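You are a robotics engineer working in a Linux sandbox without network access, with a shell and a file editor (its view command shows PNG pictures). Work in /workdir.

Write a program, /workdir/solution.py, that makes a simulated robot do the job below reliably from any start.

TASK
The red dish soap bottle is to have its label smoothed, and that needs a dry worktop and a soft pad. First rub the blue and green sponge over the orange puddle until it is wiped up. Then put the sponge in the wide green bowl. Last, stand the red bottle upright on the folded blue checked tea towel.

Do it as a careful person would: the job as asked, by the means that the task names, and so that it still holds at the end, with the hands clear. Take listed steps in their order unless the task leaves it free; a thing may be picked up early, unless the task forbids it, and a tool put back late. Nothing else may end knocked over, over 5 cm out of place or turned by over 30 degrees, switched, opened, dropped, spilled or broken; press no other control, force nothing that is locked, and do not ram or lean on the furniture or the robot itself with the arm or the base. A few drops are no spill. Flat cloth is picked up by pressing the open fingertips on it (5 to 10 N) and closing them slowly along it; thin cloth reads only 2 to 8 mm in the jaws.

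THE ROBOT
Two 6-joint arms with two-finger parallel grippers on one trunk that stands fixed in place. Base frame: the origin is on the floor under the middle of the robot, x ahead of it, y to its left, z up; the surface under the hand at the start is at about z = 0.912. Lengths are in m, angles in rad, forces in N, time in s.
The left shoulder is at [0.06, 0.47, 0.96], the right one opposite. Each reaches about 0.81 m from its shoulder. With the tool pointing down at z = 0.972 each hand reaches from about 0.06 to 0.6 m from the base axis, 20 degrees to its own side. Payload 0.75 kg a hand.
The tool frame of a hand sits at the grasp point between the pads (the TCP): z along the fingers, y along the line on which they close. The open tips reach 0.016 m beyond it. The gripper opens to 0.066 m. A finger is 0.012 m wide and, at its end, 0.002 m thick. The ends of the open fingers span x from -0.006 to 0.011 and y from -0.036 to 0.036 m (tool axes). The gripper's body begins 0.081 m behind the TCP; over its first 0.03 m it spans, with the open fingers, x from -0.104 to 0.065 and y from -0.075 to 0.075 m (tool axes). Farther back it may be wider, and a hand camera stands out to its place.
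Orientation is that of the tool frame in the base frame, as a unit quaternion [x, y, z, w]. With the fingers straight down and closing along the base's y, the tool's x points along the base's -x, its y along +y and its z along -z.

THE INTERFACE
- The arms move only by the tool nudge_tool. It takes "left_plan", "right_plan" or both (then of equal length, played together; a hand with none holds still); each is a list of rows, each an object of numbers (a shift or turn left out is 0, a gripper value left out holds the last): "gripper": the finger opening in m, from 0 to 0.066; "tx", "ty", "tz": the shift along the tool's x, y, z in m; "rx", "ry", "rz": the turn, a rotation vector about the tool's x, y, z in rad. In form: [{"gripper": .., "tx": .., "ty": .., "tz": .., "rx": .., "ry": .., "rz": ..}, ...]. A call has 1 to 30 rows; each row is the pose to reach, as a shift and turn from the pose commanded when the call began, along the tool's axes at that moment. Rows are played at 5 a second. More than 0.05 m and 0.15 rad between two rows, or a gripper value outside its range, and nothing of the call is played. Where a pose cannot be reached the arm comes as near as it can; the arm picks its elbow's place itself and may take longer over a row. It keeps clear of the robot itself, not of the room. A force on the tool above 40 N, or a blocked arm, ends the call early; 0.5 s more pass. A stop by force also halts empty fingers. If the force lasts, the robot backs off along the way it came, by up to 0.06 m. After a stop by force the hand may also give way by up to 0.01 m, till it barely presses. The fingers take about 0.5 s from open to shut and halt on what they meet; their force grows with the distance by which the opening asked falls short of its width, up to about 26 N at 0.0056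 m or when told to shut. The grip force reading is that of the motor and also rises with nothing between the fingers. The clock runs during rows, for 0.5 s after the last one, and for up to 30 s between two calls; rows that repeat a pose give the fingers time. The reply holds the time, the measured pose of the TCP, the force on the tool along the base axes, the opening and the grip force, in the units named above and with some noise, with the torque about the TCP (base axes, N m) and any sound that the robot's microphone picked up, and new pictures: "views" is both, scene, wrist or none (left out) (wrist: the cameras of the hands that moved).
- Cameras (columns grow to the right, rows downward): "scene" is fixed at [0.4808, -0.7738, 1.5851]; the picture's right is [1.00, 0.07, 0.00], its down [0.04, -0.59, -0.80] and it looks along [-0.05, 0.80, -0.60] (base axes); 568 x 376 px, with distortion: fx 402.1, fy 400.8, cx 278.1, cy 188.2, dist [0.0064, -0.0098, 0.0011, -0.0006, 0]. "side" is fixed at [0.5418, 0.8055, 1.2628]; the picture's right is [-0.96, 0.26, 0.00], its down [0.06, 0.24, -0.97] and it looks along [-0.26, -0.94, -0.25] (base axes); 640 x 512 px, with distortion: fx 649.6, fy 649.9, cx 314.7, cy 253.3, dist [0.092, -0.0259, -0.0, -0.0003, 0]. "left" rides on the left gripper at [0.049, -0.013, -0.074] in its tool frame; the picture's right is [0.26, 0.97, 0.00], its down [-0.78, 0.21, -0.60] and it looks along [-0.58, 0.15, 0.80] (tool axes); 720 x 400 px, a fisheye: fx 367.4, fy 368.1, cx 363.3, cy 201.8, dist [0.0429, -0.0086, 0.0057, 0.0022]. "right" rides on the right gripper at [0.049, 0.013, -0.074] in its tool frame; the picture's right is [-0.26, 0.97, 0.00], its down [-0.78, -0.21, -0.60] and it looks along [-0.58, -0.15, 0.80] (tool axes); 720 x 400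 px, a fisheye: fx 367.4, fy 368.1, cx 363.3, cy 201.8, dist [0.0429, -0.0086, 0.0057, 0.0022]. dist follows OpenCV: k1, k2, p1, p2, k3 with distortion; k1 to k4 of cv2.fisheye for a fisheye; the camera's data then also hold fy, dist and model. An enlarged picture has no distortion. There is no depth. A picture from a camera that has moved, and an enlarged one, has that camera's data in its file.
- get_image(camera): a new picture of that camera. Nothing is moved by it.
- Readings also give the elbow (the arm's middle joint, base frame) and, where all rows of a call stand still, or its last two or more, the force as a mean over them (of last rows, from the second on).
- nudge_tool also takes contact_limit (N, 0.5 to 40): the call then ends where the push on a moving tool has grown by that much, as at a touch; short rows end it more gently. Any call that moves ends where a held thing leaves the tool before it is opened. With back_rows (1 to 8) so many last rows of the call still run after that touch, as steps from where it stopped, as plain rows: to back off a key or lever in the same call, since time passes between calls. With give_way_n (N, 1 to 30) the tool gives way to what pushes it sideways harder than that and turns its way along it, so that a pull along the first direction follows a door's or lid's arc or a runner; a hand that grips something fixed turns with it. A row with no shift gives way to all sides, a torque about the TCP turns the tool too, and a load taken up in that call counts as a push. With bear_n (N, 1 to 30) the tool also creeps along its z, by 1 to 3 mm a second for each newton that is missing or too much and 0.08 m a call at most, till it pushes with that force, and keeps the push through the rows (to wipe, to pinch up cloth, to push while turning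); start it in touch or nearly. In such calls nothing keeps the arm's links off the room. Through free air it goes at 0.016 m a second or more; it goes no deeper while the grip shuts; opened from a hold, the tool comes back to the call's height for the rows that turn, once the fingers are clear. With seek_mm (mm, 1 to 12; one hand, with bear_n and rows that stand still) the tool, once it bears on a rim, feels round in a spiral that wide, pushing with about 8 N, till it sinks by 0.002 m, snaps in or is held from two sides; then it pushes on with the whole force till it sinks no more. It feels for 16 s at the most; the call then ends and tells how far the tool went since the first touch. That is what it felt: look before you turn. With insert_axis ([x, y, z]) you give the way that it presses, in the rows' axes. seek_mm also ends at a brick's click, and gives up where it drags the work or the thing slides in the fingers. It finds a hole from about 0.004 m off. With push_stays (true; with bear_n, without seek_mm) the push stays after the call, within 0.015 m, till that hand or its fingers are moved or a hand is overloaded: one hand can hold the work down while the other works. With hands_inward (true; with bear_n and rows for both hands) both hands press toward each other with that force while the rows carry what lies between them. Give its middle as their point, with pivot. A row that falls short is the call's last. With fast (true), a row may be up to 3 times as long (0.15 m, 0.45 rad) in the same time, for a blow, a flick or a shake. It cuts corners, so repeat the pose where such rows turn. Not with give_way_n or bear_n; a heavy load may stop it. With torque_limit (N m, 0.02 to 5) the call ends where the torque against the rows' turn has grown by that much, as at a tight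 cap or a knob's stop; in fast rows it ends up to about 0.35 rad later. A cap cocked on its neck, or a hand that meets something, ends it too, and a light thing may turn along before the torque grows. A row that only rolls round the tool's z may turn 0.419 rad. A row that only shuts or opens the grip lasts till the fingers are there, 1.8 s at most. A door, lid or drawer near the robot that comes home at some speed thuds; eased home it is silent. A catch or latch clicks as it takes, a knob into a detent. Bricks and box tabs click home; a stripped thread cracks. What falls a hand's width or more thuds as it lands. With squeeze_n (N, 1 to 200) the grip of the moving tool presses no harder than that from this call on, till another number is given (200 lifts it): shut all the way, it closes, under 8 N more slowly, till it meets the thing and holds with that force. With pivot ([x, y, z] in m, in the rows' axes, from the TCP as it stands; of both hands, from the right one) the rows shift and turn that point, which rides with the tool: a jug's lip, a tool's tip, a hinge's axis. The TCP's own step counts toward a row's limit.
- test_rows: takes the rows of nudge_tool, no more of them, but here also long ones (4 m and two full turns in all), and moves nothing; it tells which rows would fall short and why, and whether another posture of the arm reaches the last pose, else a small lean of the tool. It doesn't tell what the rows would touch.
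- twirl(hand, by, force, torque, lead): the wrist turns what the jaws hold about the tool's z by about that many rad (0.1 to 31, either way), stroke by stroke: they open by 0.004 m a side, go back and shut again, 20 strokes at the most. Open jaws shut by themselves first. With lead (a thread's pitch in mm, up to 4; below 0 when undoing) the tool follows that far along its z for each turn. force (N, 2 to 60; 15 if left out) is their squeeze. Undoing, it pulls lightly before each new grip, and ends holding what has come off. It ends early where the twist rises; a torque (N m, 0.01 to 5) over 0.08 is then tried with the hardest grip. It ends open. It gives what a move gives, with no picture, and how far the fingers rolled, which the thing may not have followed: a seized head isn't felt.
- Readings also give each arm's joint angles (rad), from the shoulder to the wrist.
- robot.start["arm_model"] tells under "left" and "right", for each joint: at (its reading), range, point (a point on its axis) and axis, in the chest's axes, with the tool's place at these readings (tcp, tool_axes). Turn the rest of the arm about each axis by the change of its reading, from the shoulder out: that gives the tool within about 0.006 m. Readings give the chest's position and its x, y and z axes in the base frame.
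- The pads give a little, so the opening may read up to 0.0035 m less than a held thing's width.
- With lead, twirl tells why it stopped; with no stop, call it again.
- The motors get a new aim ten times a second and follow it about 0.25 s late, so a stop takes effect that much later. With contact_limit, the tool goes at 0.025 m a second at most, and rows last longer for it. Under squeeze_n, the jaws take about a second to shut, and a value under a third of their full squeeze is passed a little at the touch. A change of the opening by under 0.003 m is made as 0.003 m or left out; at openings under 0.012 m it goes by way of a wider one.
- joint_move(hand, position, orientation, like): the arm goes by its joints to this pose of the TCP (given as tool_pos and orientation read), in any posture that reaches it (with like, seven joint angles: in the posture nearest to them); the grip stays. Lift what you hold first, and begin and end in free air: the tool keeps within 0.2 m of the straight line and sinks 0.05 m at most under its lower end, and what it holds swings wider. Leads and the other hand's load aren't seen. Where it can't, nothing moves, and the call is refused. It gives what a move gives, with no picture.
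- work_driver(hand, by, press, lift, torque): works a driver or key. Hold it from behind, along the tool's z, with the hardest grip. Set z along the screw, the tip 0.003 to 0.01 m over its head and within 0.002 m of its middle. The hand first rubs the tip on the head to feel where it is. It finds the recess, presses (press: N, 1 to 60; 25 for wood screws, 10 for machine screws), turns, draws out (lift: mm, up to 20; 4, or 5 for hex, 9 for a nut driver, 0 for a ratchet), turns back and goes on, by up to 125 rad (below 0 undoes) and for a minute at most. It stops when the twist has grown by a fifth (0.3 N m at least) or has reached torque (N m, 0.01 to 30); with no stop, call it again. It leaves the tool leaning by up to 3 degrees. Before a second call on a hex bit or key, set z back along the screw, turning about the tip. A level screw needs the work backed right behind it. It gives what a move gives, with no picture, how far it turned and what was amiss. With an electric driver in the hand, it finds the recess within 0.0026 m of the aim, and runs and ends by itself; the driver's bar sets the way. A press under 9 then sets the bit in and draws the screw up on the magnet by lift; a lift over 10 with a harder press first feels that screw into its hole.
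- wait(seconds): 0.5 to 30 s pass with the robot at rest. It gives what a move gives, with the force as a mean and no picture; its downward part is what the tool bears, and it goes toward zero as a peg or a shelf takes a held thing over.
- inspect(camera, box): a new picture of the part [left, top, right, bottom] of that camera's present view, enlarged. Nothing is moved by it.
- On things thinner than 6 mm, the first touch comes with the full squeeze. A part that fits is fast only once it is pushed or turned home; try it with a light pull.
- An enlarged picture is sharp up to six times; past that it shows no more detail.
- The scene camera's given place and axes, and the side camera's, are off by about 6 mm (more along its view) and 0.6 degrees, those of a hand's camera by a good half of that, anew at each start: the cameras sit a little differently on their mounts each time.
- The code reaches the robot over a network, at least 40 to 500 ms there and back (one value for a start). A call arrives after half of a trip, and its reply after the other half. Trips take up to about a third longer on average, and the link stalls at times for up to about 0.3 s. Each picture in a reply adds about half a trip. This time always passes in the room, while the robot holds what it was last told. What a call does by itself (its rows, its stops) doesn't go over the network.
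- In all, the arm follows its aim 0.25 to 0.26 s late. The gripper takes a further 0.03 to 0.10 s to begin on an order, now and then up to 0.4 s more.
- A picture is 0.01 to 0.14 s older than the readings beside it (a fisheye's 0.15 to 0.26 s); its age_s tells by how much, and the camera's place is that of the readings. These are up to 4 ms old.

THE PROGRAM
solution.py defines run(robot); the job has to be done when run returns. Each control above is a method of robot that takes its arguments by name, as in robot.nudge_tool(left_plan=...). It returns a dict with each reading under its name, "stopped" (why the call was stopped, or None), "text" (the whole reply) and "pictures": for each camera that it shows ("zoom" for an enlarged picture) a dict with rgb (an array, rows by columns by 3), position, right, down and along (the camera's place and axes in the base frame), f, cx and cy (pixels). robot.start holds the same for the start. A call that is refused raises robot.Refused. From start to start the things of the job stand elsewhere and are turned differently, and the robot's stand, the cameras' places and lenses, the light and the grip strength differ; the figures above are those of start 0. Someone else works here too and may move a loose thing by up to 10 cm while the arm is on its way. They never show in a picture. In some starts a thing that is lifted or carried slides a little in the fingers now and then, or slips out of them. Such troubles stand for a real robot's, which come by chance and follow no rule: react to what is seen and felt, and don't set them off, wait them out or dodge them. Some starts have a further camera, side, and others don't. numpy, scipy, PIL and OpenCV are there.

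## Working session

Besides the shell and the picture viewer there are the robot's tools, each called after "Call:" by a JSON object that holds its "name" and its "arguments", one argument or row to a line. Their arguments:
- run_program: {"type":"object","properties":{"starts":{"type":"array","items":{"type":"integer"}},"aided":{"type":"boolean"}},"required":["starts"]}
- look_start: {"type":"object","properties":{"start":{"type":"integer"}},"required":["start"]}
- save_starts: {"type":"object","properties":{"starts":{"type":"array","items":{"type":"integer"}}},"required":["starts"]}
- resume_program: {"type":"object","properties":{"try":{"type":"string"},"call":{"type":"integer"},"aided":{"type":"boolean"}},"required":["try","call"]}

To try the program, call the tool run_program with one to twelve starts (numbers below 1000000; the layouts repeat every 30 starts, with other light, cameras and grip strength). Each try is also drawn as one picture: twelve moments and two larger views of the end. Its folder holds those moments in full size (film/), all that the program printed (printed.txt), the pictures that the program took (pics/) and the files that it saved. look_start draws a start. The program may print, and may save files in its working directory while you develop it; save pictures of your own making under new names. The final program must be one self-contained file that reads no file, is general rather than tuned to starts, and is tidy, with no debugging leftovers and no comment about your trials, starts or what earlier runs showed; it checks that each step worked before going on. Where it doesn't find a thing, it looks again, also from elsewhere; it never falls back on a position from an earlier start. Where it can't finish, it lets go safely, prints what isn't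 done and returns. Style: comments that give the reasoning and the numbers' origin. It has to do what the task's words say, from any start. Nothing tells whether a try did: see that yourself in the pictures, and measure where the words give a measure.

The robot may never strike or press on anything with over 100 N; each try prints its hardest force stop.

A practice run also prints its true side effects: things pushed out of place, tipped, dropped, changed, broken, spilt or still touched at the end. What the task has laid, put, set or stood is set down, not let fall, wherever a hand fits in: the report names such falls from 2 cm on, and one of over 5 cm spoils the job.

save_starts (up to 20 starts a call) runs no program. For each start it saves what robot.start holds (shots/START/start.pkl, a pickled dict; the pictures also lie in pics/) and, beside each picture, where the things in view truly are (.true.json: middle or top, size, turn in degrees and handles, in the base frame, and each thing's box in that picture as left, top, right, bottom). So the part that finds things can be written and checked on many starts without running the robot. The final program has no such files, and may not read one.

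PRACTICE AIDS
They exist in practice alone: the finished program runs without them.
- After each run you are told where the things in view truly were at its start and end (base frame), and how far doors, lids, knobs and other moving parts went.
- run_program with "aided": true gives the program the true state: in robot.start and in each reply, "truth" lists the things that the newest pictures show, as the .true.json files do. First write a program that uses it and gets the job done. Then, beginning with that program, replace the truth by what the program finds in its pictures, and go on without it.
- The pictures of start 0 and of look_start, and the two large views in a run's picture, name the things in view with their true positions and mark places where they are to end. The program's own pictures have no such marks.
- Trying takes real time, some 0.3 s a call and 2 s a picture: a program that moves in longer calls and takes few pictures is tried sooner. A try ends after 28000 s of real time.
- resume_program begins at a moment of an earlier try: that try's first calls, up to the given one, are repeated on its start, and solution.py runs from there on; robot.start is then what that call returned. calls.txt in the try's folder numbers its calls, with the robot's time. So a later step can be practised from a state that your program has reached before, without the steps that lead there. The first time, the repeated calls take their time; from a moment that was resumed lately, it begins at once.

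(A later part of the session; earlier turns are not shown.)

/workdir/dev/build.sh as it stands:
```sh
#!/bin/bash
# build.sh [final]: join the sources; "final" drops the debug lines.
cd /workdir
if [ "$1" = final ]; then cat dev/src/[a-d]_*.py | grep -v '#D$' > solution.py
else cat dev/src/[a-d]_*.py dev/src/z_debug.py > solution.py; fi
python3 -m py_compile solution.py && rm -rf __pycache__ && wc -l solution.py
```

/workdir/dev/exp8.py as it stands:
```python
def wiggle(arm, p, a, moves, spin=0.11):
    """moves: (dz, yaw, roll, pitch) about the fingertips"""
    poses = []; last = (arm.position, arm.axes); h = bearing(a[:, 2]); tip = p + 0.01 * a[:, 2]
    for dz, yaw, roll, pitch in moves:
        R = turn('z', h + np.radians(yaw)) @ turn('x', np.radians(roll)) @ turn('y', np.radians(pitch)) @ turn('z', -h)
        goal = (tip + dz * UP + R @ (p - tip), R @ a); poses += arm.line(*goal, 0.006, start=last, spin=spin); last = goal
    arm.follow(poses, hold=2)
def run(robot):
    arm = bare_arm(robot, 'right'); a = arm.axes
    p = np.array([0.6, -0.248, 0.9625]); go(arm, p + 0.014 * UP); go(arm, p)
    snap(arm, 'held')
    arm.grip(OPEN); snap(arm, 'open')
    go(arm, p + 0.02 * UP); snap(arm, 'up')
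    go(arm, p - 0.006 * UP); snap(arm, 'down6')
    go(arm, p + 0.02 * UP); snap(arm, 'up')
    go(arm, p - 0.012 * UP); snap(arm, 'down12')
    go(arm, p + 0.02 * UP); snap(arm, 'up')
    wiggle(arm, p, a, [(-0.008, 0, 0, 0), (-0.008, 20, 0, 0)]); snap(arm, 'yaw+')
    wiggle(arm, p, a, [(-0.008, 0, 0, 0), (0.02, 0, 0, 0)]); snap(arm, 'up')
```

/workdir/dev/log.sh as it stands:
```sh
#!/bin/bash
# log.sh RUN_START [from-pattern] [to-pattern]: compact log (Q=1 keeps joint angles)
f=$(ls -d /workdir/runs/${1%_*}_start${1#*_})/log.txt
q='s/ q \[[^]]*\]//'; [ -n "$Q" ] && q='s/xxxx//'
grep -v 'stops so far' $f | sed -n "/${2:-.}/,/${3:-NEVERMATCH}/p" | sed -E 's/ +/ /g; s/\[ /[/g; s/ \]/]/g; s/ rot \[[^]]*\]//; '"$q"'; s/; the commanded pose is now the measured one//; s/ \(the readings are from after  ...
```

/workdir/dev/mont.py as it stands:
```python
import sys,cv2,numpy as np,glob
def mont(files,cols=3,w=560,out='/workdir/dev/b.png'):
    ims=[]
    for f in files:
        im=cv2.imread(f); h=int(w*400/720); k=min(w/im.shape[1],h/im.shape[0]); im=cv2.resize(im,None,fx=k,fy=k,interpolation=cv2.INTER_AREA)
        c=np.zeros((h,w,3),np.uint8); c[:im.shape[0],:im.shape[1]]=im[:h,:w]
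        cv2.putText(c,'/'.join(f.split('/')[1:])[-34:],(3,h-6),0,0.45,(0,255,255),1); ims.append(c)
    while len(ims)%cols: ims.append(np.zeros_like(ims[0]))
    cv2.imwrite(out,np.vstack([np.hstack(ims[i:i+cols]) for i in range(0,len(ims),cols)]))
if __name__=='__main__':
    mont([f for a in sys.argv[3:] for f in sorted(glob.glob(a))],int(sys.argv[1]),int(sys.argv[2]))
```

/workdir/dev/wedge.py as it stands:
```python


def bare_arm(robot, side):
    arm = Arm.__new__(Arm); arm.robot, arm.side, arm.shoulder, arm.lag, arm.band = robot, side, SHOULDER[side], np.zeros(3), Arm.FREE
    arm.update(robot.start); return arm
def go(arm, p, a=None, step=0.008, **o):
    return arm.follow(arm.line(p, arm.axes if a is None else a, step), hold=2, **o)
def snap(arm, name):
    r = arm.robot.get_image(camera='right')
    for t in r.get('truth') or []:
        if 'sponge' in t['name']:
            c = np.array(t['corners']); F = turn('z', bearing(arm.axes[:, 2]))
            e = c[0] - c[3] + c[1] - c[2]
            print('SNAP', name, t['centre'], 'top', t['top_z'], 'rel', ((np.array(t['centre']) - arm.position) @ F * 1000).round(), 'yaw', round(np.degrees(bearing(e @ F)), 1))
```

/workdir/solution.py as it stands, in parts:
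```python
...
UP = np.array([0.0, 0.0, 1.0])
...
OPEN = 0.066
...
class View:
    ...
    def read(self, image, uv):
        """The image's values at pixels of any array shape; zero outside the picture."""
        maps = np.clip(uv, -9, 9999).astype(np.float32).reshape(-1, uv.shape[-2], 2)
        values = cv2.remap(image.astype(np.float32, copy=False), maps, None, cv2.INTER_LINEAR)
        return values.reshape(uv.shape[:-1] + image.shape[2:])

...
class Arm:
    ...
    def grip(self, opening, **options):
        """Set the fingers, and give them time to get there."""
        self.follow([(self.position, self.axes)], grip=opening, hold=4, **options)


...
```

View /workdir/dev/b.png

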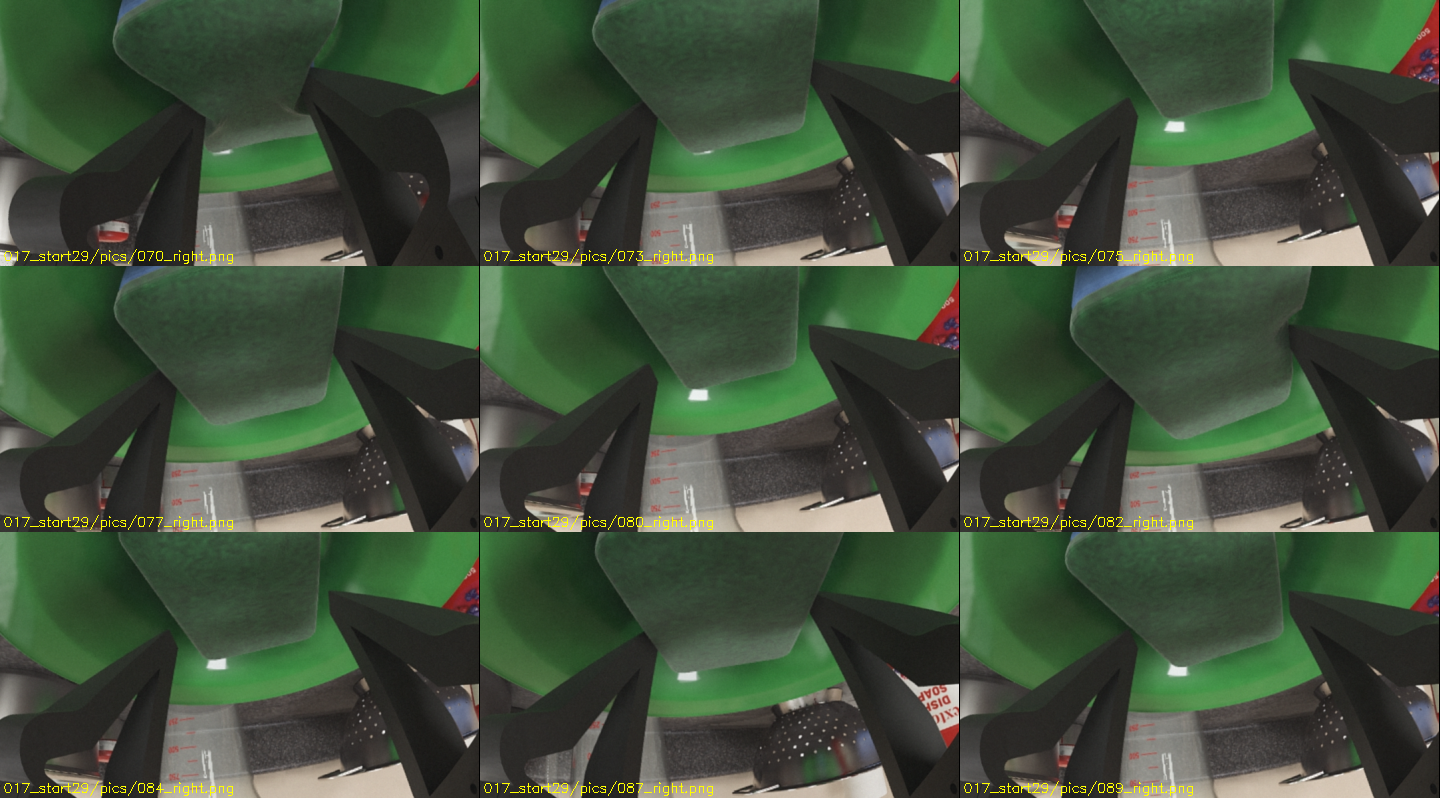

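```bash
cd /workdir && python3 - <<'E'
s=open('dev/exp8.py').read()
s=s[:s.index('def run')]+'''def run(robot):
    arm = bare_arm(robot, 'right'); a = arm.axes
    snap(arm, 'start')
    p = np.array([0.6, -0.248, 0.9625]); go(arm, p + 0.05 * UP); go(arm, p + 0.02 * UP)
    snap(arm, 'over')
    go(arm, p); snap(arm, 'down0')
    go(arm, p + 0.02 * UP); snap(arm, 'up')
    go(arm, p - 0.006 * UP); snap(arm, 'down6')
    go(arm, p + 0.02 * UP); snap(arm, 'up')
    wiggle(arm, p, a, [(-0.004, 0, 0, 0), (-0.004, 15, 0, 0), (-0.004, -15, 0, 0), (-0.004, 0, 0, 0)]); snap(arm, 'yawed')
    go(arm, p + 0.025 * UP); snap(arm, 'up')
'''
open('dev/exp8.py','w').write(s)
E
dev/build.sh; cat dev/wedge.py dev/exp8.py >> solution.py
```

```text
1446 solution.py
```

Call:
{"name": "resume_program", "arguments": {
  "try": "015_start29",
  "call": 68,
  "aided": true
}}

```text
start 29: the program ran to its end; ended at 119 s after 16 calls; force stops 0; side effects: block sponge is still touched; picture: runs/018_start29/film.png
truly, at the start (base frame, m): block sponge middle [0.413, -0.264, 0.928]; pasta bowl middle [0.6, -0.25, 0.934], turned -90.0 degrees; dish soap squeeze bottle middle [0.585, -0.072, 1.024], turned -21.0 degrees; tea towel middle [0.468, 0.2, 0.915], its own corners [[0.343, 0.042, 0.913], [0.348, 0.043, 0.915], [0.347, 0.05, 0.916], [0.347, 0.055, 0.918]], 26% lying open
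truly, at the end (base frame, m): block sponge middle [0.602, -0.248, 0.969]; pasta bowl middle [0.601, -0.247, 0.934], turned -93.0 degrees; dish soap squeeze bottle middle [0.585, -0.072, 1.024], turned -21.0 degrees; tea towel middle [0.468, 0.2, 0.915], its own corners [[0.343, 0.042, 0.913], [0.348, 0.043, 0.915], [0.347, 0.05, 0.916], [0.348, 0.055, 0.918]], 26% lying open; measuring jug middle [0.84, -0.27, 0.984], turned -60.0 degrees; saucepan lid middle [0.803, -0.466, 1.027], turned -130.0 degrees; saucepan middle [0.75, -0.53, 0.961], turned -130.0 degrees; colander middle [0.79, 0.03, 0.974], turned -80.0 degrees; dial middle [0.91, -0.4, 0.96], turned to 0.0 degrees (shut 0.0, open 355.0); kitchen timer middle [0.91, -0.4, 0.929], turned -90.0 degrees; tumbler middle [0.44, -0.59, 0.958], turned -90.0 degrees; top left unit drawer middle [0.556, 0.12, 0.776], slid to 0.0 (shut 0.0, open 0.6); vacuum flask middle [0.58, -0.69, 1.038], turned -90.0 degrees
truly, parts that move: dial turns from 0 (shut) to 355 (open) degrees: 0 at the start, 0 to 0 on the way, 0 at the end; top left unit drawer slides from 0 (shut) to 600 (open) mm: 0 at the start, 0 to 0 on the way, 0 at the end
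```

```bash
cd /workdir && dev/log.sh 018_29;  python3 dev/mont.py 3 480 $(ls runs/018_start29/pics/*right.png | tail -8)
```

```text
SNAP start [0.585, -0.228, 1.013] top 1.045 rel [2. -1. -18.] yaw 9.0
 [103.8 r] p [0.5964 -0.2474 1.0288] err [-3.6 0.6 16.3] F [-3.0, -0.6, 3.6] w 0.066 g 0.0 
 [106.0 r] p [0.6015 -0.248 0.9838] err [1.5 0. 1.3] F [3.5, 2.1, 5.7] w 0.066 g 0.1 
SNAP over [0.604, -0.248, 0.965] top 0.998 rel [2. -1. -19.] yaw 8.6
 [107.6 r] p [0.6006 -0.2486 0.9632] err [0.6 -0.6 0.7] F [2.9, 1.6, 6.5] w 0.066 g 0.1 
SNAP down0 [0.602, -0.249, 0.945] top 0.972 rel [1. -1. -18.] yaw 5.3
 [109.3 r] p [0.6017 -0.2473 0.9745] err [1.7 0.7 -8.] F [-0.5, 0.3, -7.8] w 0.066 g 0.1 
SNAP up [0.604, -0.247, 0.956] top 0.988 rel [2. -1. -19.] yaw 8.2
 [110.9 r] p [0.598 -0.2482 0.958] err [-2. -0.2 1.5] F [8.9, 3.5, 4.1] w 0.066 g 0.1 
SNAP down6 [0.6, -0.249, 0.941] top 0.966 rel [1. -2. -17.] yaw 4.7
 [112.8 r] p [0.6015 -0.2466 0.9807] err [1.5 1.4 -1.8] F [0.6, -1.3, -8.1] w 0.066 g 0.1 
SNAP up [0.604, -0.247, 0.962] top 0.995 rel [2. -1. -19.] yaw 7.9
 [116.9 r] p [0.5978 -0.2477 0.9591] err [-2.2 0.3 0.6] F [14.9, 7.1, -0.2] w 0.066 g 0.1 
SNAP yawed [0.598, -0.248, 0.94] top 0.963 rel [0. -0. -19.] yaw 4.5
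 [118.8 r] p [0.6018 -0.2474 0.9874] err [1.8 0.6 -0.1] F [-1.6, 0.5, -7.9] w 0.066 g 0.0 
SNAP up [0.602, -0.248, 0.968] top 0.991 rel [-0. -1. -19.] yaw 4.8
```

View /workdir/dev/b.png

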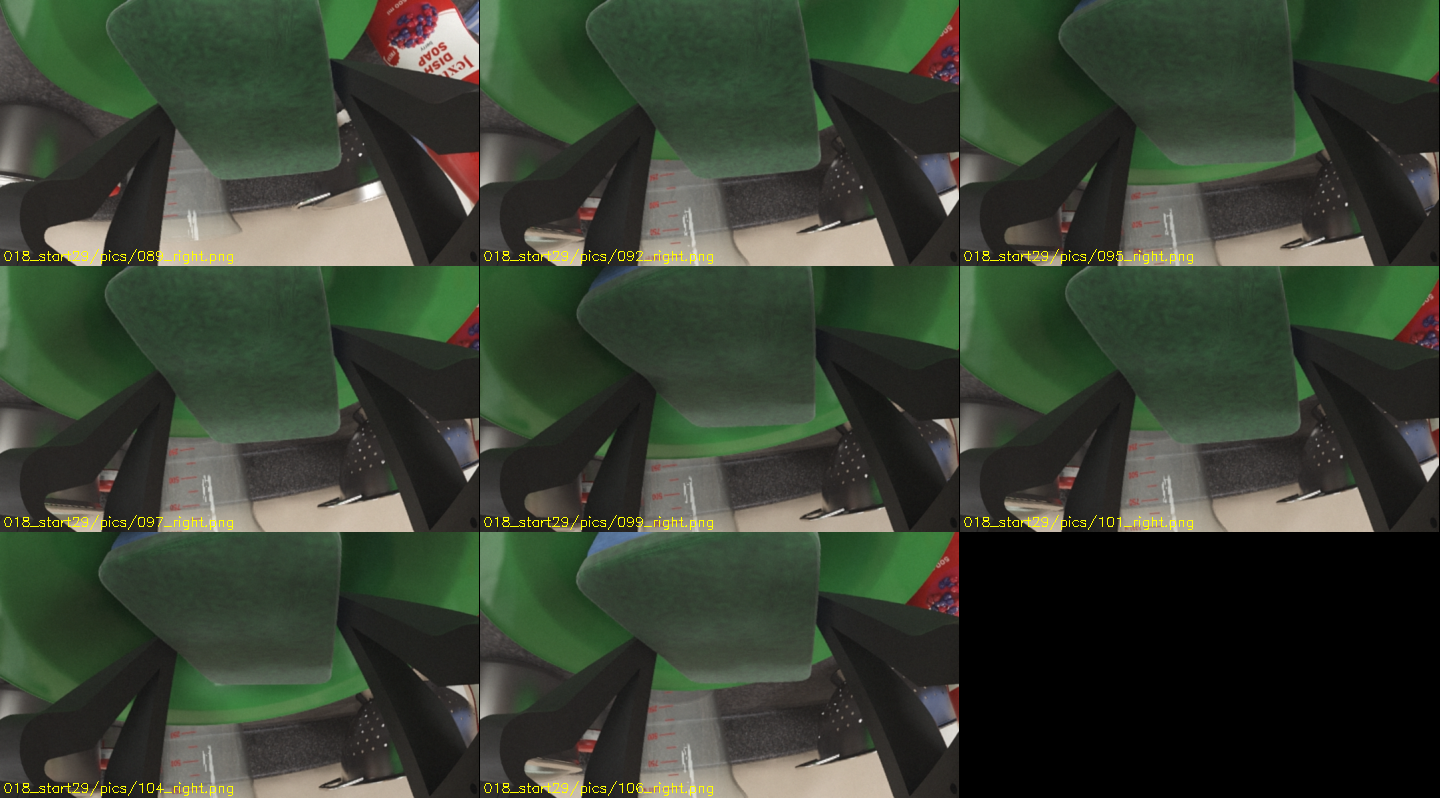

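```bash
cd /workdir && python3 - <<'E'
s=open('dev/exp8.py').read()
s=s[:s.index('def run')]+'''def run(robot):
    arm = bare_arm(robot, 'right'); a = arm.axes
    p = np.array([0.6, -0.248, 0.9625]); go(arm, p + 0.05 * UP); go(arm, p + 0.02 * UP)
    snap(arm, 'over')
    go(arm, p - 0.016 * UP); snap(arm, 'down16')
    go(arm, p + 0.02 * UP); snap(arm, 'up')
    d = -0.015
    wiggle(arm, p, a, [(d, 0, 0, 0), (d, 15, 0, 0), (d, -15, 0, 0), (d, 0, 0, 0)]); snap(arm, 'yawed')
    go(arm, p + 0.02 * UP); snap(arm, 'up')
    d = -0.012
    wiggle(arm, p, a, [(d, 0, 0, 0), (d, 0, 15, 0), (d, 0, -15, 0), (d, 0, 0, 0)]); snap(arm, 'rolled')
    go(arm, p + 0.02 * UP); snap(arm, 'up')
    go(arm, p - 0.014 * UP); arm.grip(0.03); arm.grip(OPEN); snap(arm, 'regripped')
    go(arm, p + 0.02 * UP); snap(arm, 'up')
'''
open('dev/exp8.py','w').write(s)
E
dev/build.sh; cat dev/wedge.py dev/exp8.py >> solution.py
```

```text
1446 solution.py
```

Call:
{"name": "resume_program", "arguments": {
  "try": "015_start29",
  "call": 68,
  "aided": true
}}

```text
start 29: the program ran to its end; ended at 130 s after 21 calls; force stops 0; side effects: none; picture: runs/019_start29/film.png
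truly, at the start (base frame, m): block sponge middle [0.413, -0.264, 0.928]; pasta bowl middle [0.6, -0.25, 0.934], turned -90.0 degrees; dish soap squeeze bottle middle [0.585, -0.072, 1.024], turned -21.0 degrees; tea towel middle [0.468, 0.2, 0.915], its own corners [[0.343, 0.042, 0.913], [0.348, 0.043, 0.915], [0.347, 0.05, 0.916], [0.347, 0.055, 0.918]], 26% lying open
truly, at the end (base frame, m): block sponge middle [0.602, -0.248, 0.936]; pasta bowl middle [0.601, -0.247, 0.934], turned -93.0 degrees; dish soap squeeze bottle middle [0.585, -0.072, 1.024], turned -21.0 degrees; tea towel middle [0.468, 0.2, 0.915], its own corners [[0.343, 0.042, 0.913], [0.348, 0.043, 0.915], [0.347, 0.05, 0.916], [0.348, 0.055, 0.918]], 26% lying open; measuring jug middle [0.84, -0.27, 0.984], turned -60.0 degrees; saucepan lid middle [0.803, -0.466, 1.027], turned -130.0 degrees; saucepan middle [0.75, -0.53, 0.961], turned -130.0 degrees; colander middle [0.79, 0.03, 0.974], turned -80.0 degrees; dial middle [0.91, -0.4, 0.96], turned to 0.0 degrees (shut 0.0, open 355.0); kitchen timer middle [0.91, -0.4, 0.929], turned -90.0 degrees; tumbler middle [0.44, -0.59, 0.958], turned -90.0 degrees; top left unit drawer middle [0.556, 0.12, 0.776], slid to 0.0 (shut 0.0, open 0.6); vacuum flask middle [0.58, -0.69, 1.038], turned -90.0 degrees
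truly, parts that move: dial turns from 0 (shut) to 355 (open) degrees: 0 at the start, 0 to 0 on the way, 0 at the end; top left unit drawer slides from 0 (shut) to 600 (open) mm: 0 at the start, 0 to 0 on the way, 0 at the end
```

```bash
cd /workdir && dev/log.sh 019_29;  python3 dev/mont.py 3 480 $(ls runs/019_start29/pics/*right.png | tail -9)
```

```text
 [103.7 r] p [0.5964 -0.2476 1.0285] err [-3.6 0.4 16.] F [-2.6, 0.4, 4.5] w 0.066 g 0.0 
 [105.8 r] p [0.6019 -0.2473 0.9843] err [1.9 0.7 1.8] F [2.3, 1.4, 7.0] w 0.066 g 0.1 
SNAP over [0.604, -0.247, 0.966] top 0.999 rel [2. -1. -18.] yaw 8.6
 [107.9 r] p [0.6002 -0.2481 0.9477] err [0.2 -0.1 1.2] F [2.6, 1.1, 7.1] w 0.066 g 0.2 
SNAP down16 [0.602, -0.249, 0.936] top 0.954 rel [1. -2. -12.] yaw 5.1
 [110.0 r] p [0.6009 -0.2477 0.9726] err [0.9 0.3 -9.9] F [0.6, 0.7, -7.8] w 0.066 g 0.1 
SNAP up [0.603, -0.245, 0.941] top 0.964 rel [3. 2. -32.] yaw 3.0
 [114.3 r] p [0.5991 -0.2491 0.951] err [-0.9 -1.1 3.5] F [17.3, 8.2, 1.3] w 0.066 g 0.1 
SNAP yawed [0.603, -0.248, 0.936] top 0.954 rel [4. -1. -15.] yaw -1.4
 [116.1 r] p [0.602 -0.2481 0.98] err [2. -0.1 -2.5] F [0.4, -0.2, -8.5] w 0.066 g 0.1 
SNAP up [0.603, -0.247, 0.936] top 0.954 rel [1. 1. -44.] yaw -2.2
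 [120.4 r] p [0.5998 -0.2469 0.9564] err [-0.2 1.1 5.9] F [-3.2, 0.0, -5.3] w 0.066 g 0.1 
SNAP rolled [0.602, -0.247, 0.938] top 0.958 rel [2. -1. -18.] yaw -3.7
 [122.3 r] p [0.6005 -0.2488 0.976] err [0.5 -0.8 -6.5] F [-0.2, 0.8, -8.2] w 0.066 g 0.0 
SNAP up [0.603, -0.248, 0.936] top 0.954 rel [3. -0. -40.] yaw -4.0
 [124.1 r] p [0.5986 -0.2484 0.9557] err [-1.4 -0.4 7.2] F [5.5, 1.2, 5.7] w 0.066 g 0.0 
 [125.9 r] p [0.5986 -0.2494 0.9559] err [0. -1. 0.2] F [-9.0, -4.4, 2.0] w 0.0313 g 4.9 
 [128.2 r] p [0.5997 -0.2496 0.9565] err [1.1 -0.2 0.6] F [5.2, 1.2, 2.8] w 0.066 g 0.0 
SNAP regripped [0.603, -0.248, 0.936] top 0.955 rel [4. 0. -20.] yaw -3.9
 [130.0 r] p [0.6006 -0.2471 0.9768] err [0.6 0.9 -5.7] F [-0.2, -0.6, -7.9] w 0.066 g 0.1 
SNAP up [0.602, -0.248, 0.936] top 0.954 rel [1. -1. -41.] yaw -4.4
```

View /workdir/dev/b.png

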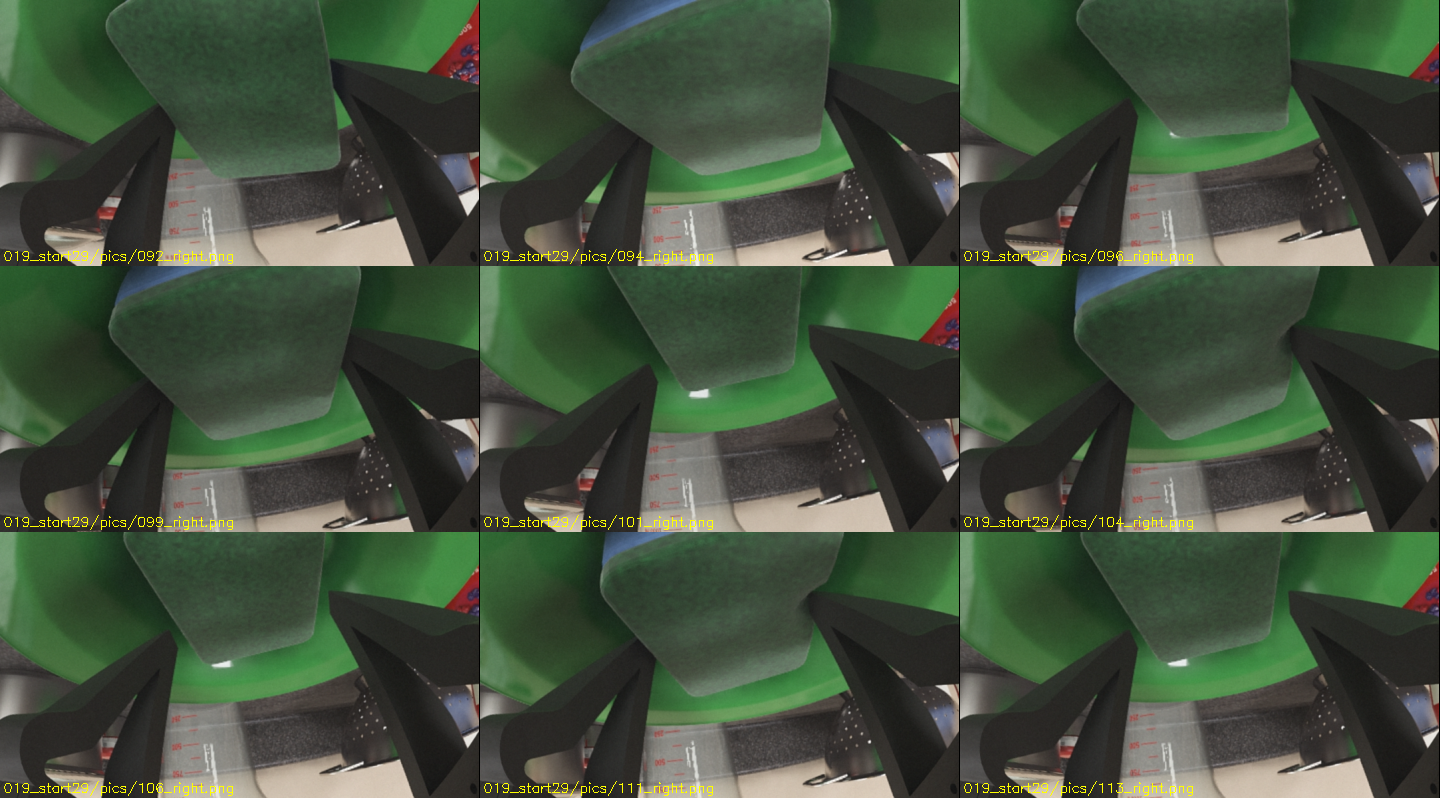

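```bash
cd /workdir && for s in 6 8 10 11 12 18 21 22 24 29; do echo -n "$s: "; sed -n '/putting/,/blue in/p' runs/015_start$s/log.txt | grep "bowl by" | tail -2 | head -1 | cut -c1-45 | tr '\n' ' '; sed -n '/putting/,/blue in/p' runs/015_start$s/log.txt | grep -m1 "w 0.06" | sed -E 's/ rot.* q / q /' | cut -c1-140;  done; grep -h "truly, at the end" runs/015_start*/printed.txt | head -3; ls runs/015_start6
```

```text
6: bowl by scene [ 0.6614 -0.2015  0.912 ] yaw 0   [90.3 r] p [ 0.663 -0.2    0.96 ] err [ 0.1  0.1 -0.2] q [0.42 0.85 0.64 0.   1.14 0.  ]  
8: bowl by scene [ 0.6636 -0.1476  0.912 ] yaw 0   [96.3 r] p [ 0.6661 -0.147   0.9718] err [ 0.3 -0.1  3.2] q [ 0.49  0.87  0.63  0.01  1.   -0.  ]  
10: bowl by scene [ 0.6563 -0.1984  0.912 ] yaw 0   [102.8 r] p [ 0.6564 -0.1994  0.9621] err [ 0.1 -0.1 -0.3] q [ 0.43  0.81  0.72  0.    1.1  -0.  ]  
11: bowl by scene [ 0.6504 -0.2529  0.912 ] yaw 0   [107.9 r] p [ 0.6495 -0.2536  0.9575] err [-0.6  0.  -0.3] q [ 0.35  0.71  0.91 -0.    1.07  0.  ]  
12: bowl by scene [ 0.5966 -0.2074  0.912 ] yaw 0   [92.3 r] p [ 0.5945 -0.2056  0.963 ] err [-0.4  0.7 -1.5] q [ 0.46  0.53  1.21 -0.    0.89  0.  ]  
18: bowl by scene [ 0.6399 -0.1416  0.912 ] yaw 0   [96.5 r] p [ 0.6394 -0.1449  0.9538] err [-0.4 -0.7 -0.7] q [ 0.51  0.8   0.78 -0.    1.   -0.  ]  
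21: bowl by scene [ 0.6529 -0.1607  0.912 ] yaw 0   [79.8 r] p [ 0.6524 -0.1603  0.9597] err [-0.7  0.2 -2.3] q [ 0.48  0.84  0.69  0.    1.05 -0.  ]  
22: bowl by scene [ 0.6469 -0.1981  0.912 ] yaw 0   [76.8 r] p [ 0.6467 -0.1984  0.9589] err [-0.2  0.3  0.2] q [ 0.44  0.81  0.72 -0.    1.16  0.  ]  
24: bowl by scene [ 0.5998 -0.1927  0.912 ] yaw 0   [81.5 r] p [ 0.5988 -0.1952  0.9605] err [ 0.1 -0.5  0. ] q [ 0.47  0.57  1.14 -0.    0.93  0.  ]  
29: bowl by scene [ 0.6069 -0.2144  0.912 ] yaw 0   [78.5 r] p [ 0.6065 -0.2172  0.9621] err [ 0.3 -0.8 -0.4] q [ 0.44  0.58  1.13 -0.01  0.96  0.  ]  
calls.txt
dbg_01_puddle.jpg
dbg_02_sponge.jpg
dbg_03_sponge.jpg
dbg_04_sponge.jpg
dbg_05_sponge.jpg
dbg_06_sponge.jpg
dbg_07_dirt.jpg
dbg_08_dirt.jpg
dbg_09_dirt.jpg
dbg_10_inbowl.jpg
dbg_11_bottle.jpg
dbg_12_bottle.jpg
dbg_13_bottle.jpg
dbg_14_bottle.jpg
dbg_15_bottle.jpg
dbg_16_bottle.jpg
dbg_17_bottle.jpg
dbg_18_bottle.jpg
dbg_19_bottle.jpg
dbg_20_bottle.jpg
dbg_21_bottle.jpg
dbg_22_bottle.jpg
dbg_23_bottle.jpg
dbg_24_bottle.jpg
dbg_25_bottle.jpg
dbg_26_bottle.jpg
film
film.png
log.txt
pics
printed.txt
solution.py
```

```bash
cd /workdir && for s in 8 18 21 22 6 10 11 12 24; do echo "== $s"; W=170 dev/log.sh 015_$s "standing the" | awk '/back 0.0 miss/{m=$0} /^cap/{c=$0} /g 3[0-9]|g 2[0-9]/{ if(!h){print c; print m; h=1; n=0} } h&&n<5{print; n++} /w 0.06/{h=0}' ; done | grep -v "^plan" | cut -c1-170
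```

```text
== 8
cap [0.5944 0.0381 0.9147] yaw -15.7 lean [1.4 -1.5] fit 0.73
 back 0.0 miss [-0.1 1.1 -0.4]
 [125.6 r] p [0.5934 0.0343 1.1171] err [0.9 -0.4 0.1] F [-15.4, -15.3, 0.0] w 0.0265 g 33.0 
 [127.1 r] p [0.5932 0.0345 1.1171] err [-0.2 0.2 0.] F [-8.3, -7.0, -6.6] w 0.0265 g 32.6 
 [129.2 r] p [0.5951 0.0367 1.1471] err [-0.3 0.5 2.] F [-14.6, -13.0, -11.3] w 0.0265 g 33.3 
 [131.1 r] p [0.561 0.0701 1.1387] err [0.5 -0.6 -6.4] F [7.5, 5.4, -2.2] w 0.0265 g 32.5 
cap [0.5515 0.0615 0.9149] yaw 149.9 lean [0.8 -3.7] fit 0.69
 back 0.0 miss [1.4 1.8 0.4]
 [163.1 l] p [0.54 0.0556 1.1178] err [0.9 -0.2 -0.4] F [-12.1, 10.2, 0.1] w 0.0265 g 32.9 
 [164.6 l] p [0.54 0.0553 1.1179] err [0. -0.3 0.1] F [2.4, -0.9, -7.0] w 0.0265 g 32.9 
 [166.9 l] p [0.5297 0.0636 1.1562] err [-2.9 1.6 10.4] F [0.2, 0.1, -0.3] w 0.0 g 26.7 stopped in row 7: the held thing left the tool 
Setback: the bottle slipped out of the fingers.
cap [0.5504 0.0622 0.9146] yaw 8.9 lean [0.4 -4.4] fit 0.67
 back 0.0 miss [-1.4 -0.9 -0.3]
 [194.0 l] p [0.5385 0.0595 1.1149] err [0.3 0.2 -0.3] F [-0.3, -0.3, 3.0] w 0.0265 g 33.4 
 [195.5 l] p [0.538 0.0588 1.1149] err [-0.5 -0.7 0.] F [3.6, -4.4, -6.6] w 0.0265 g 32.7 
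 [197.6 l] p [0.5288 0.0686 1.1543] err [-2.3 2.7 11.4] F [0.4, 0.3, 0.9] w 0.0 g 25.4 stopped in row 6: the held thing left the tool 
Setback: the bottle slipped out of the fingers.
cap [0.5484 0.065 0.9147] yaw 5.6 lean [0.4 -4.2] fit 0.66
 back 0.0 miss [0.3 1.7 -1.7]
 [221.8 l] p [0.5371 0.0603 1.1173] err [1.2 1.2 0.3] F [-9.0, 9.0, 0.4] w 0.0261 g 33.1 
 [223.3 l] p [0.537 0.0599 1.1174] err [-0.1 -0.4 0.1] F [4.7, -6.2, -5.5] w 0.0261 g 32.4 
 [225.4 l] p [0.5292 0.0658 1.1431] err [-0.5 -0.9 -2.2] F [14.8, -12.2, -9.2] w 0.0261 g 33.2 
 [227.5 l] p [0.5417 0.13 1.1408] err [-1. 0.1 -4.5] F [15.3, -12.6, -6.6] w 0.0261 g 33.0 
== 18
cap [0.5959 0.0452 0.9056] yaw 38.6 lean [2.7 -1.5] fit 0.76
 back 0.0 miss [-1.1 -0.6 0.7]
 [146.0 l] p [0.5924 0.0347 1.1069] err [-0.5 0. 0.2] F [12.5, -11.0, 0.4] w 0.0269 g 32.4 
 [147.4 l] p [0.5923 0.0349 1.1071] err [-0.1 0.2 0.2] F [9.9, -8.9, -5.9] w 0.0269 g 32.6 
 [149.4 l] p [0.5959 0.0319 1.1418] err [-1.9 1.6 6.9] F [-7.0, 6.1, -13.8] w 0.0134 g 32.6 
Setback: the bottle has slid in the fingers.
cap [0.597 0.0445 0.9057] yaw 38.9 lean [2.8 -1.6] fit 0.76
 back 0.0 miss [-1.6 1. -0.3]
 [180.6 l] p [0.5941 0.0327 1.1065] err [0.9 0.8 0.2] F [-11.6, 9.9, 0.3] w 0.0267 g 33.1 
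 [182.1 l] p [0.5953 0.0338 1.1066] err [1.2 1.1 0.1] F [10.1, -8.0, -3.3] w 0.0267 g 33.0 
 [184.0 l] p [0.6 0.0283 1.134] err [0.4 0.1 -0.5] F [-11.8, 9.9, -12.0] w 0.0267 g 32.8 
 [185.4 l] p [0.5947 0.0216 1.1348] err [-1.1 -1.6 0.3] F [-11.4, 9.6, -11.7] w 0.0267 g 32.8 
cap [0.6028 0.0301 0.9136] yaw 40.0 lean [1.5 -1.1] fit 0.71
 back 0.0 miss [0.5 1.9 -1.]
 [215.8 r] p [0.6018 0.0274 1.1168] err [-1.1 1.4 0.3] F [-18.6, -15.9, 0.1] w 0.0265 g 32.8 
 [217.3 r] p [0.6019 0.0274 1.1168] err [0.1 0. 0.] F [0.1, -0.1, -4.0] w 0.0265 g 32.9 
 [219.6 r] p [0.604 0.0291 1.1407] err [0.1 -0.3 -4.1] F [-9.9, -7.5, -10.7] w 0.0265 g 33.1 
 [221.8 r] p [0.5615 0.0719 1.1469] err [-0.1 0.1 2.1] F [-4.8, -3.2, -8.4] w 0.0265 g 33.1 
cap [0.5565 0.0754 0.9055] yaw 48.0 lean [2.2 -1.2] fit 0.75
 back 0.0 miss [-1. -0.6 -0.8]
 [256.0 l] p [0.5557 0.0659 1.1073] err [-0.1 0.1 0.5] F [-0.6, -0.5, 0.2] w 0.0267 g 33.0 
 [257.5 l] p [0.5557 0.066 1.1073] err [0. 0.1 0.] F [3.6, -3.0, -3.6] w 0.0267 g 33.1 
 [259.6 l] p [0.5471 0.0733 1.1369] err [-1. 1.2 1.6] F [2.0, -0.7, -16.2] w 0.0263 g 32.9 
 [261.7 l] p [0.5463 0.1324 1.1336] err [-1.3 -0.3 -1.7] F [16.4, -14.5, -4.5] w 0.0263 g 32.8 
== 21
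cap [0.6271 0.0426 0.916] yaw -39.1 lean [-1.7 -1.1] fit 0.66
 back 0.0 miss [-0. 1.4 -2.8]
 [106.4 l] p [0.6267 0.0433 1.1188] err [-0.2 -0.7 0.2] F [-9.9, 7.0, 1.3] w 0.0261 g 33.0 
 [107.9 l] p [0.6271 0.0437 1.1189] err [0.4 0.4 0.1] F [10.8, -5.3, -4.1] w 0.0261 g 33.2 
 [110.2 l] p [0.6306 0.0402 1.146] err [-0.3 0.1 -0.8] F [-2.4, 2.1, 0.5] w 0.0124 g 33.2 stopped in row 6: the held thing left the tool 
 [111.3 l] p [0.6305 0.04 1.146] err [-0.4 -0.1 -0.8] F [-0.1, -1.0, -8.8] w 0.0124 g 32.8 
cap [0.6297 0.0379 0.9163] yaw -42.5 lean [-1.8 -1.1] fit 0.68
 back 0.0 miss [0.9 0.9 -1.5]
 [139.2 l] p [0.6293 0.0413 1.1192] err [0.5 0.4 -0.5] F [-12.7, 8.3, 0.5] w 0.0264 g 32.7 
 [140.8 l] p [0.6295 0.0412 1.1193] err [0.2 -0.1 0.1] F [-5.9, 3.3, -8.2] w 0.0264 g 32.7 
 [142.6 l] p [0.634 0.0395 1.1431] err [0.7 1.2 -4.1] F [-11.5, 6.6, -12.4] w 0.0264 g 32.9 
 [144.2 l] p [0.6093 0.0085 1.1477] err [-0.5 -0.4 0.5] F [-10.9, 9.6, -11.4] w 0.0264 g 33.2 
cap [0.6106 0.0215 0.9051] yaw -50.9 lean [-2.1 -1.4] fit 0.68
 back 0.0 miss [-1.7 -1.5 0.2]
 [171.5 r] p [0.6082 0.031 1.1063] err [1.5 -0.9 0.7] F [-13.8, -14.6, -0.6] w 0.0267 g 32.7 
 [173.0 r] p [0.608 0.0312 1.1061] err [-0.2 0.2 -0.2] F [9.7, 10.6, 0.0] w 0.0267 g 32.5 
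 [175.0 r] p [0.6103 0.0337 1.1271] err [0.2 1. -7.2] F [-12.5, -12.9, -14.3] w 0.0267 g 33.1 
 [176.4 r] p [0.6115 0.0324 1.1353] err [0.7 -0.9 1.] F [-11.5, -8.2, -10.5] w 0.0267 g 32.4 
cap [0.5883 0.0545 0.9045] yaw -51.7 lean [-1.8 -1.4] fit 0.75
 back 0.0 miss [-0.9 -0.7 -0.7]
 [205.2 r] p [0.5863 0.0633 1.1056] err [0.8 -0.8 -0.3] F [-16.3, -17.1, -0.5] w 0.0266 g 33.0 
 [206.7 r] p [0.586 0.0635 1.1055] err [-0.3 0.2 -0.1] F [3.9, 3.9, -4.0] w 0.0266 g 32.6 
 [208.7 r] p [0.5865 0.0662 1.1279] err [-1. 1.6 -5.7] F [-6.4, -16.5, -9.9] w 0.0266 g 32.6 
 [209.9 r] p [0.5873 0.065 1.1353] err [-0.6 0.1 1.7] F [-5.6, -17.4, -9.3] w 0.0266 g 33.5 
cap [0.5975 0.055 0.9048] yaw 127.5 lean [-1.8 -1.6] fit 0.73
 back 0.0 miss [0.4 0.5 -0.]
 [239.7 r] p [0.5945 0.0635 1.1078] err [0.1 0.4 0.3] F [-22.2, -18.5, -0.7] w 0.0267 g 32.8 
 [241.1 r] p [0.5943 0.0635 1.1077] err [-0.2 0. -0.1] F [-0.9, -0.1, -2.8] w 0.0267 g 32.9 
 [243.1 r] p [0.5954 0.0653 1.1269] err [0.3 1.2 -8.9] F [-12.9, -10.7, -13.7] w 0.0267 g 32.9 
 [244.5 r] p [0.5966 0.064 1.14] err [0.8 -0.8 4.2] F [-20.4, -10.5, -12.8] w 0.0267 g 33.0 
== 22
cap [0.6091 0.0121 0.9118] yaw 103.0 lean [-0.2 -0.9] fit 0.64
 back 0.0 miss [-0.4 -1.6 -1.]
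 [103.7 r] p [0.608 0.0173 1.1144] err [0. 0.5 0.5] F [-17.6, -14.8, -0.3] w 0.0262 g 31.9 
 [105.0 r] p [0.6085 0.017 1.1141] err [0.5 -0.3 -0.3] F [-6.3, -5.9, -7.7] w 0.0262 g 30.9 
 [107.0 r] p [0.6095 0.0199 1.1368] err [-0.8 0.5 -5.6] F [-13.3, -12.1, -13.4] w 0.0262 g 30.9 
 [108.2 r] p [0.6097 0.0201 1.1437] err [-0.6 0.8 1.3] F [-13.3, -14.0, -10.9] w 0.0262 g 31.8 
cap [0.4742 0.1409 0.9082] yaw 102.9 lean [-2.5 2.2] fit 0.73
 back 0.0 miss [-0.6 1.3 -0.8]
 [140.2 l] p [0.4852 0.146 1.11] err [0.8 -0.4 0.2] F [-7.4, 5.9, 1.6] w 0.0262 g 30.4 
 [141.5 l] p [0.4852 0.1458 1.1098] err [0. -0.2 -0.2] F [1.6, -0.8, -11.6] w 0.0262 g 30.4 
 [143.6 l] p [0.4754 0.1544 1.1513] err [-2. 2.5 13.3] F [-0.6, 0.5, -1.3] w 0.0 g 22.9 stopped in row 6: the held thing left the tool 
Setback: the bottle slipped out of the fingers.
cap [0.4707 0.1436 0.9088] yaw 102.0 lean [-2.6 2.9] fit 0.71
 back 0.0 miss [-0.2 0.9 0.5]
 [163.7 l] p [0.4833 0.1499 1.1106] err [0.8 -0.6 -0.1] F [-6.1, 5.5, 3.7] w 0.0266 g 30.7 
 [165.0 l] p [0.4834 0.1501 1.1106] err [0.1 0.2 0.] F [3.0, -1.1, -8.5] w 0.0266 g 31.3 
 [167.0 l] p [0.474 0.1552 1.1383] err [-1.5 -0.6 -0.3] F [1.4, -1.3, -17.2] w 0.0266 g 30.6 
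 [168.7 l] p [0.5013 0.1997 1.136] err [0.4 0.8 -2.6] F [15.6, -9.9, -6.5] w 0.0266 g 30.9 
== 6
cap [0.642 0.0174 0.916] yaw -6.2 lean [-1.1 -3.7] fit 0.69
 back 0.0 miss [0.2 0.8 0.2]
 [118.6 l] p [0.6319 0.0186 1.1171] err [1.1 -0.3 -1.1] F [-15.9, 13.1, 0.3] w 0.0266 g 26.6 
 [120.2 l] p [0.6317 0.0181 1.1173] err [-0.2 -0.5 0.2] F [-3.3, 5.5, -6.4] w 0.0266 g 26.8 
 [122.1 l] p [0.6344 0.016 1.1406] err [-0.5 -0.2 -4.5] F [-8.1, 6.2, -11.5] w 0.0266 g 27.2 
 [124.2 l] p [0.5918 -0.0342 1.1483] err [-1.9 -2.8 3.2] F [-5.9, 4.6, -8.4] w 0.0266 g 27.1 
cap [0.6005 -0.0107 0.919] yaw -22.0 lean [4.2 -1.5] fit 0.65
 back 0.0 miss [-1.8 -0.2 -0.2]
 [158.3 r] p [0.5977 -0.0233 1.1186] err [0.1 -0.1 -0.5] F [2.2, -0.1, 5.0] w 0.0266 g 27.1 
 [159.9 r] p [0.5975 -0.0233 1.1188] err [-0.2 0. 0.2] F [11.2, 7.5, -3.3] w 0.0266 g 26.8 
 [161.7 r] p [0.6015 -0.0188 1.1456] err [-1. 0.5 -1.] F [-10.4, -8.3, -11.7] w 0.0266 g 26.9 
 [163.8 r] p [0.5546 0.0333 1.1462] err [0.2 0.9 -0.4] F [-1.2, -2.8, -8.6] w 0.0266 g 27.1 
cap [0.5566 0.0244 0.9158] yaw -1.6 lean [-1.1 -3.] fit 0.66
 back 0.0 miss [0.6 0. -0.8]
 [195.6 l] p [0.549 0.0268 1.1191] err [0.2 1.1 0.5] F [-1.3, 2.8, 0.2] w 0.0266 g 27.1 
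 [197.0 l] p [0.5489 0.0265 1.1191] err [-0.1 -0.3 0.] F [0.3, -0.8, -3.8] w 0.0266 g 26.9 
 [199.1 l] p [0.542 0.0322 1.1398] err [0.3 -1.2 -7.3] F [15.0, -15.7, -9.2] w 0.0266 g 27.4 
 [200.6 l] p [0.5414 0.0338 1.1498] err [-0.3 0.4 2.7] F [0.4, -2.5, -14.7] w 0.0266 g 27.0 
== 10
cap [0.6062 0.042 0.9079] yaw 7.5 lean [-1.9 1.5] fit 0.72
 back 0.0 miss [-1.2 -0.7 0.1]
 [136.6 l] p [0.6147 0.0473 1.1092] err [0.5 -0.2 0.2] F [-11.2, 7.2, 1.4] w 0.0266 g 32.7 
 [138.4 l] p [0.6145 0.047 1.109] err [-0.2 -0.3 -0.2] F [7.4, -6.2, -4.9] w 0.0266 g 32.8 
 [140.8 l] p [0.6202 0.0446 1.1342] err [0.6 1. -3.] F [-10.4, 8.4, -11.4] w 0.0266 g 33.0 
 [142.7 l] p [0.5962 0.0148 1.1359] err [0.7 1.5 -1.3] F [-9.0, 8.6, -10.6] w 0.0266 g 33.0 
cap [0.5537 -0.0074 0.9167] yaw -5.7 lean [2.7 -1.] fit 0.66
 back 0.0 miss [0.2 -1.2 -0.8]
 [178.7 r] p [0.5533 -0.0136 1.1206] err [1. 0. 1.4] F [-9.0, -11.0, 0.3] w 0.0266 g 33.0 
 [180.4 r] p [0.5525 -0.0128 1.1206] err [-0.8 0.8 0.] F [4.9, 2.1, -3.9] w 0.0266 g 33.3 
 [182.8 r] p [0.5534 -0.0115 1.139] err [0.1 2.1 -9.6] F [-0.5, 1.3, -16.3] w 0.0266 g 32.7 
 [184.5 r] p [0.553 -0.0128 1.1479] err [-0.3 0.8 -0.7] F [-0.2, 3.0, -15.8] w 0.0266 g 33.3 
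cap [0.5377 0.0337 0.9078] yaw 9.6 lean [-1.9 2.] fit 0.69
 back 0.0 miss [-1.5 -1.1 -0.2]
 [222.3 l] p [0.5475 0.0375 1.1087] err [-0.4 -1.5 0.2] F [-12.2, 10.2, -0.7] w 0.0266 g 32.7 
 [224.0 l] p [0.5478 0.0373 1.1086] err [0.3 -0.2 -0.1] F [-0.7, -1.0, -8.2] w 0.0266 g 33.2 
 [226.3 l] p [0.5405 0.0435 1.1258] err [0.3 -0.5 -10.9] F [13.2, -11.3, -9.5] w 0.0266 g 33.1 
 [228.0 l] p [0.5397 0.0446 1.1393] err [-0.5 0.6 2.6] F [2.4, -1.7, -14.6] w 0.0266 g 32.7 
== 11
cap [0.6094 -0.0773 0.9097] yaw 166.1 lean [1.1 0.] fit 0.57
 back 0.0 miss [-1.5 0.4 0.7]
 [147.0 r] p [0.6122 -0.0793 1.1113] err [0.5 0.9 0.6] F [-11.4, -8.8, 0.1] w 0.0269 g 20.7 
 [148.9 r] p [0.6121 -0.079 1.1112] err [-0.1 0.3 -0.1] F [2.2, 2.9, -7.5] w 0.0269 g 19.6 
 [151.4 r] p [0.6176 -0.075 1.1355] err [-0.9 -0.1 -3.8] F [-9.8, -7.7, -12.3] w 0.0269 g 20.1 
 [153.8 r] p [0.5907 -0.0314 1.1441] err [1.6 -1.2 4.8] F [-21.0, -16.1, -10.1] w 0.0269 g 20.0 
cap [0.4952 0.1112 0.9146] yaw 10.9 lean [-1.8 1.3] fit 0.69
 back 0.0 miss [-0.4 -1.8 0.3]
 [198.2 l] p [0.5027 0.1158 1.1163] err [-0.3 -1.5 -0.2] F [-6.3, 6.1, 2.3] w 0.0269 g 20.1 
 [200.2 l] p [0.5029 0.1158 1.1166] err [0.2 0. 0.3] F [2.7, -2.5, -5.4] w 0.0269 g 20.6 
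 [202.7 l] p [0.495 0.1228 1.1412] err [-0. 0.9 -3.1] F [3.1, -0.2, -15.9] w 0.0269 g 20.1 
 [204.8 l] p [0.5072 0.1577 1.142] err [-0.8 -1.2 -2.3] F [14.6, -11.6, -6.5] w 0.0269 g 20.5 
== 12
cap [0.5617 0.0423 0.9108] yaw 166.1 lean [-1.9 -0.2] fit 0.69
 back 0.0 miss [-0. -1. -0.3]
 [125.2 l] p [0.5643 0.047 1.1135] err [0.3 -0.5 0.3] F [-7.0, 4.1, 2.3] w 0.0266 g 22.8 
 [126.8 l] p [0.5645 0.0476 1.1134] err [0.2 0.6 -0.1] F [8.6, -6.6, -3.1] w 0.0266 g 23.2 
 [129.1 l] p [0.558 0.0535 1.1373] err [1.2 0.2 -4.2] F [15.6, -11.3, -9.4] w 0.0266 g 23.0 
 [131.1 l] p [0.538 0.1055 1.1388] err [-1.5 0.3 -2.7] F [18.2, -13.5, -5.5] w 0.0266 g 23.4 
== 24
cap [0.5817 0.0508 0.9318] yaw 71.7 lean [-3.9 -5.] fit 0.71
 back 0.0 miss [-0.5 1.7 0.4]
 [111.7 l] p [0.565 0.0618 1.1318] err [0.1 0.1 -0.6] F [-0.9, 2.4, 4.4] w 0.0267 g 33.0 
 [113.1 l] p [0.5652 0.0616 1.1325] err [0.2 -0.2 0.7] F [4.7, -2.2, -5.4] w 0.0267 g 33.4 
 [114.9 l] p [0.5578 0.0675 1.1535] err [0.4 -0.5 -6.3] F [18.3, -14.7, -8.0] w 0.0267 g 32.5 
 [116.2 l] p [0.5569 0.0676 1.1608] err [-0.5 -0.4 1.] F [2.2, -0.7, -14.6] w 0.0267 g 32.7 
```

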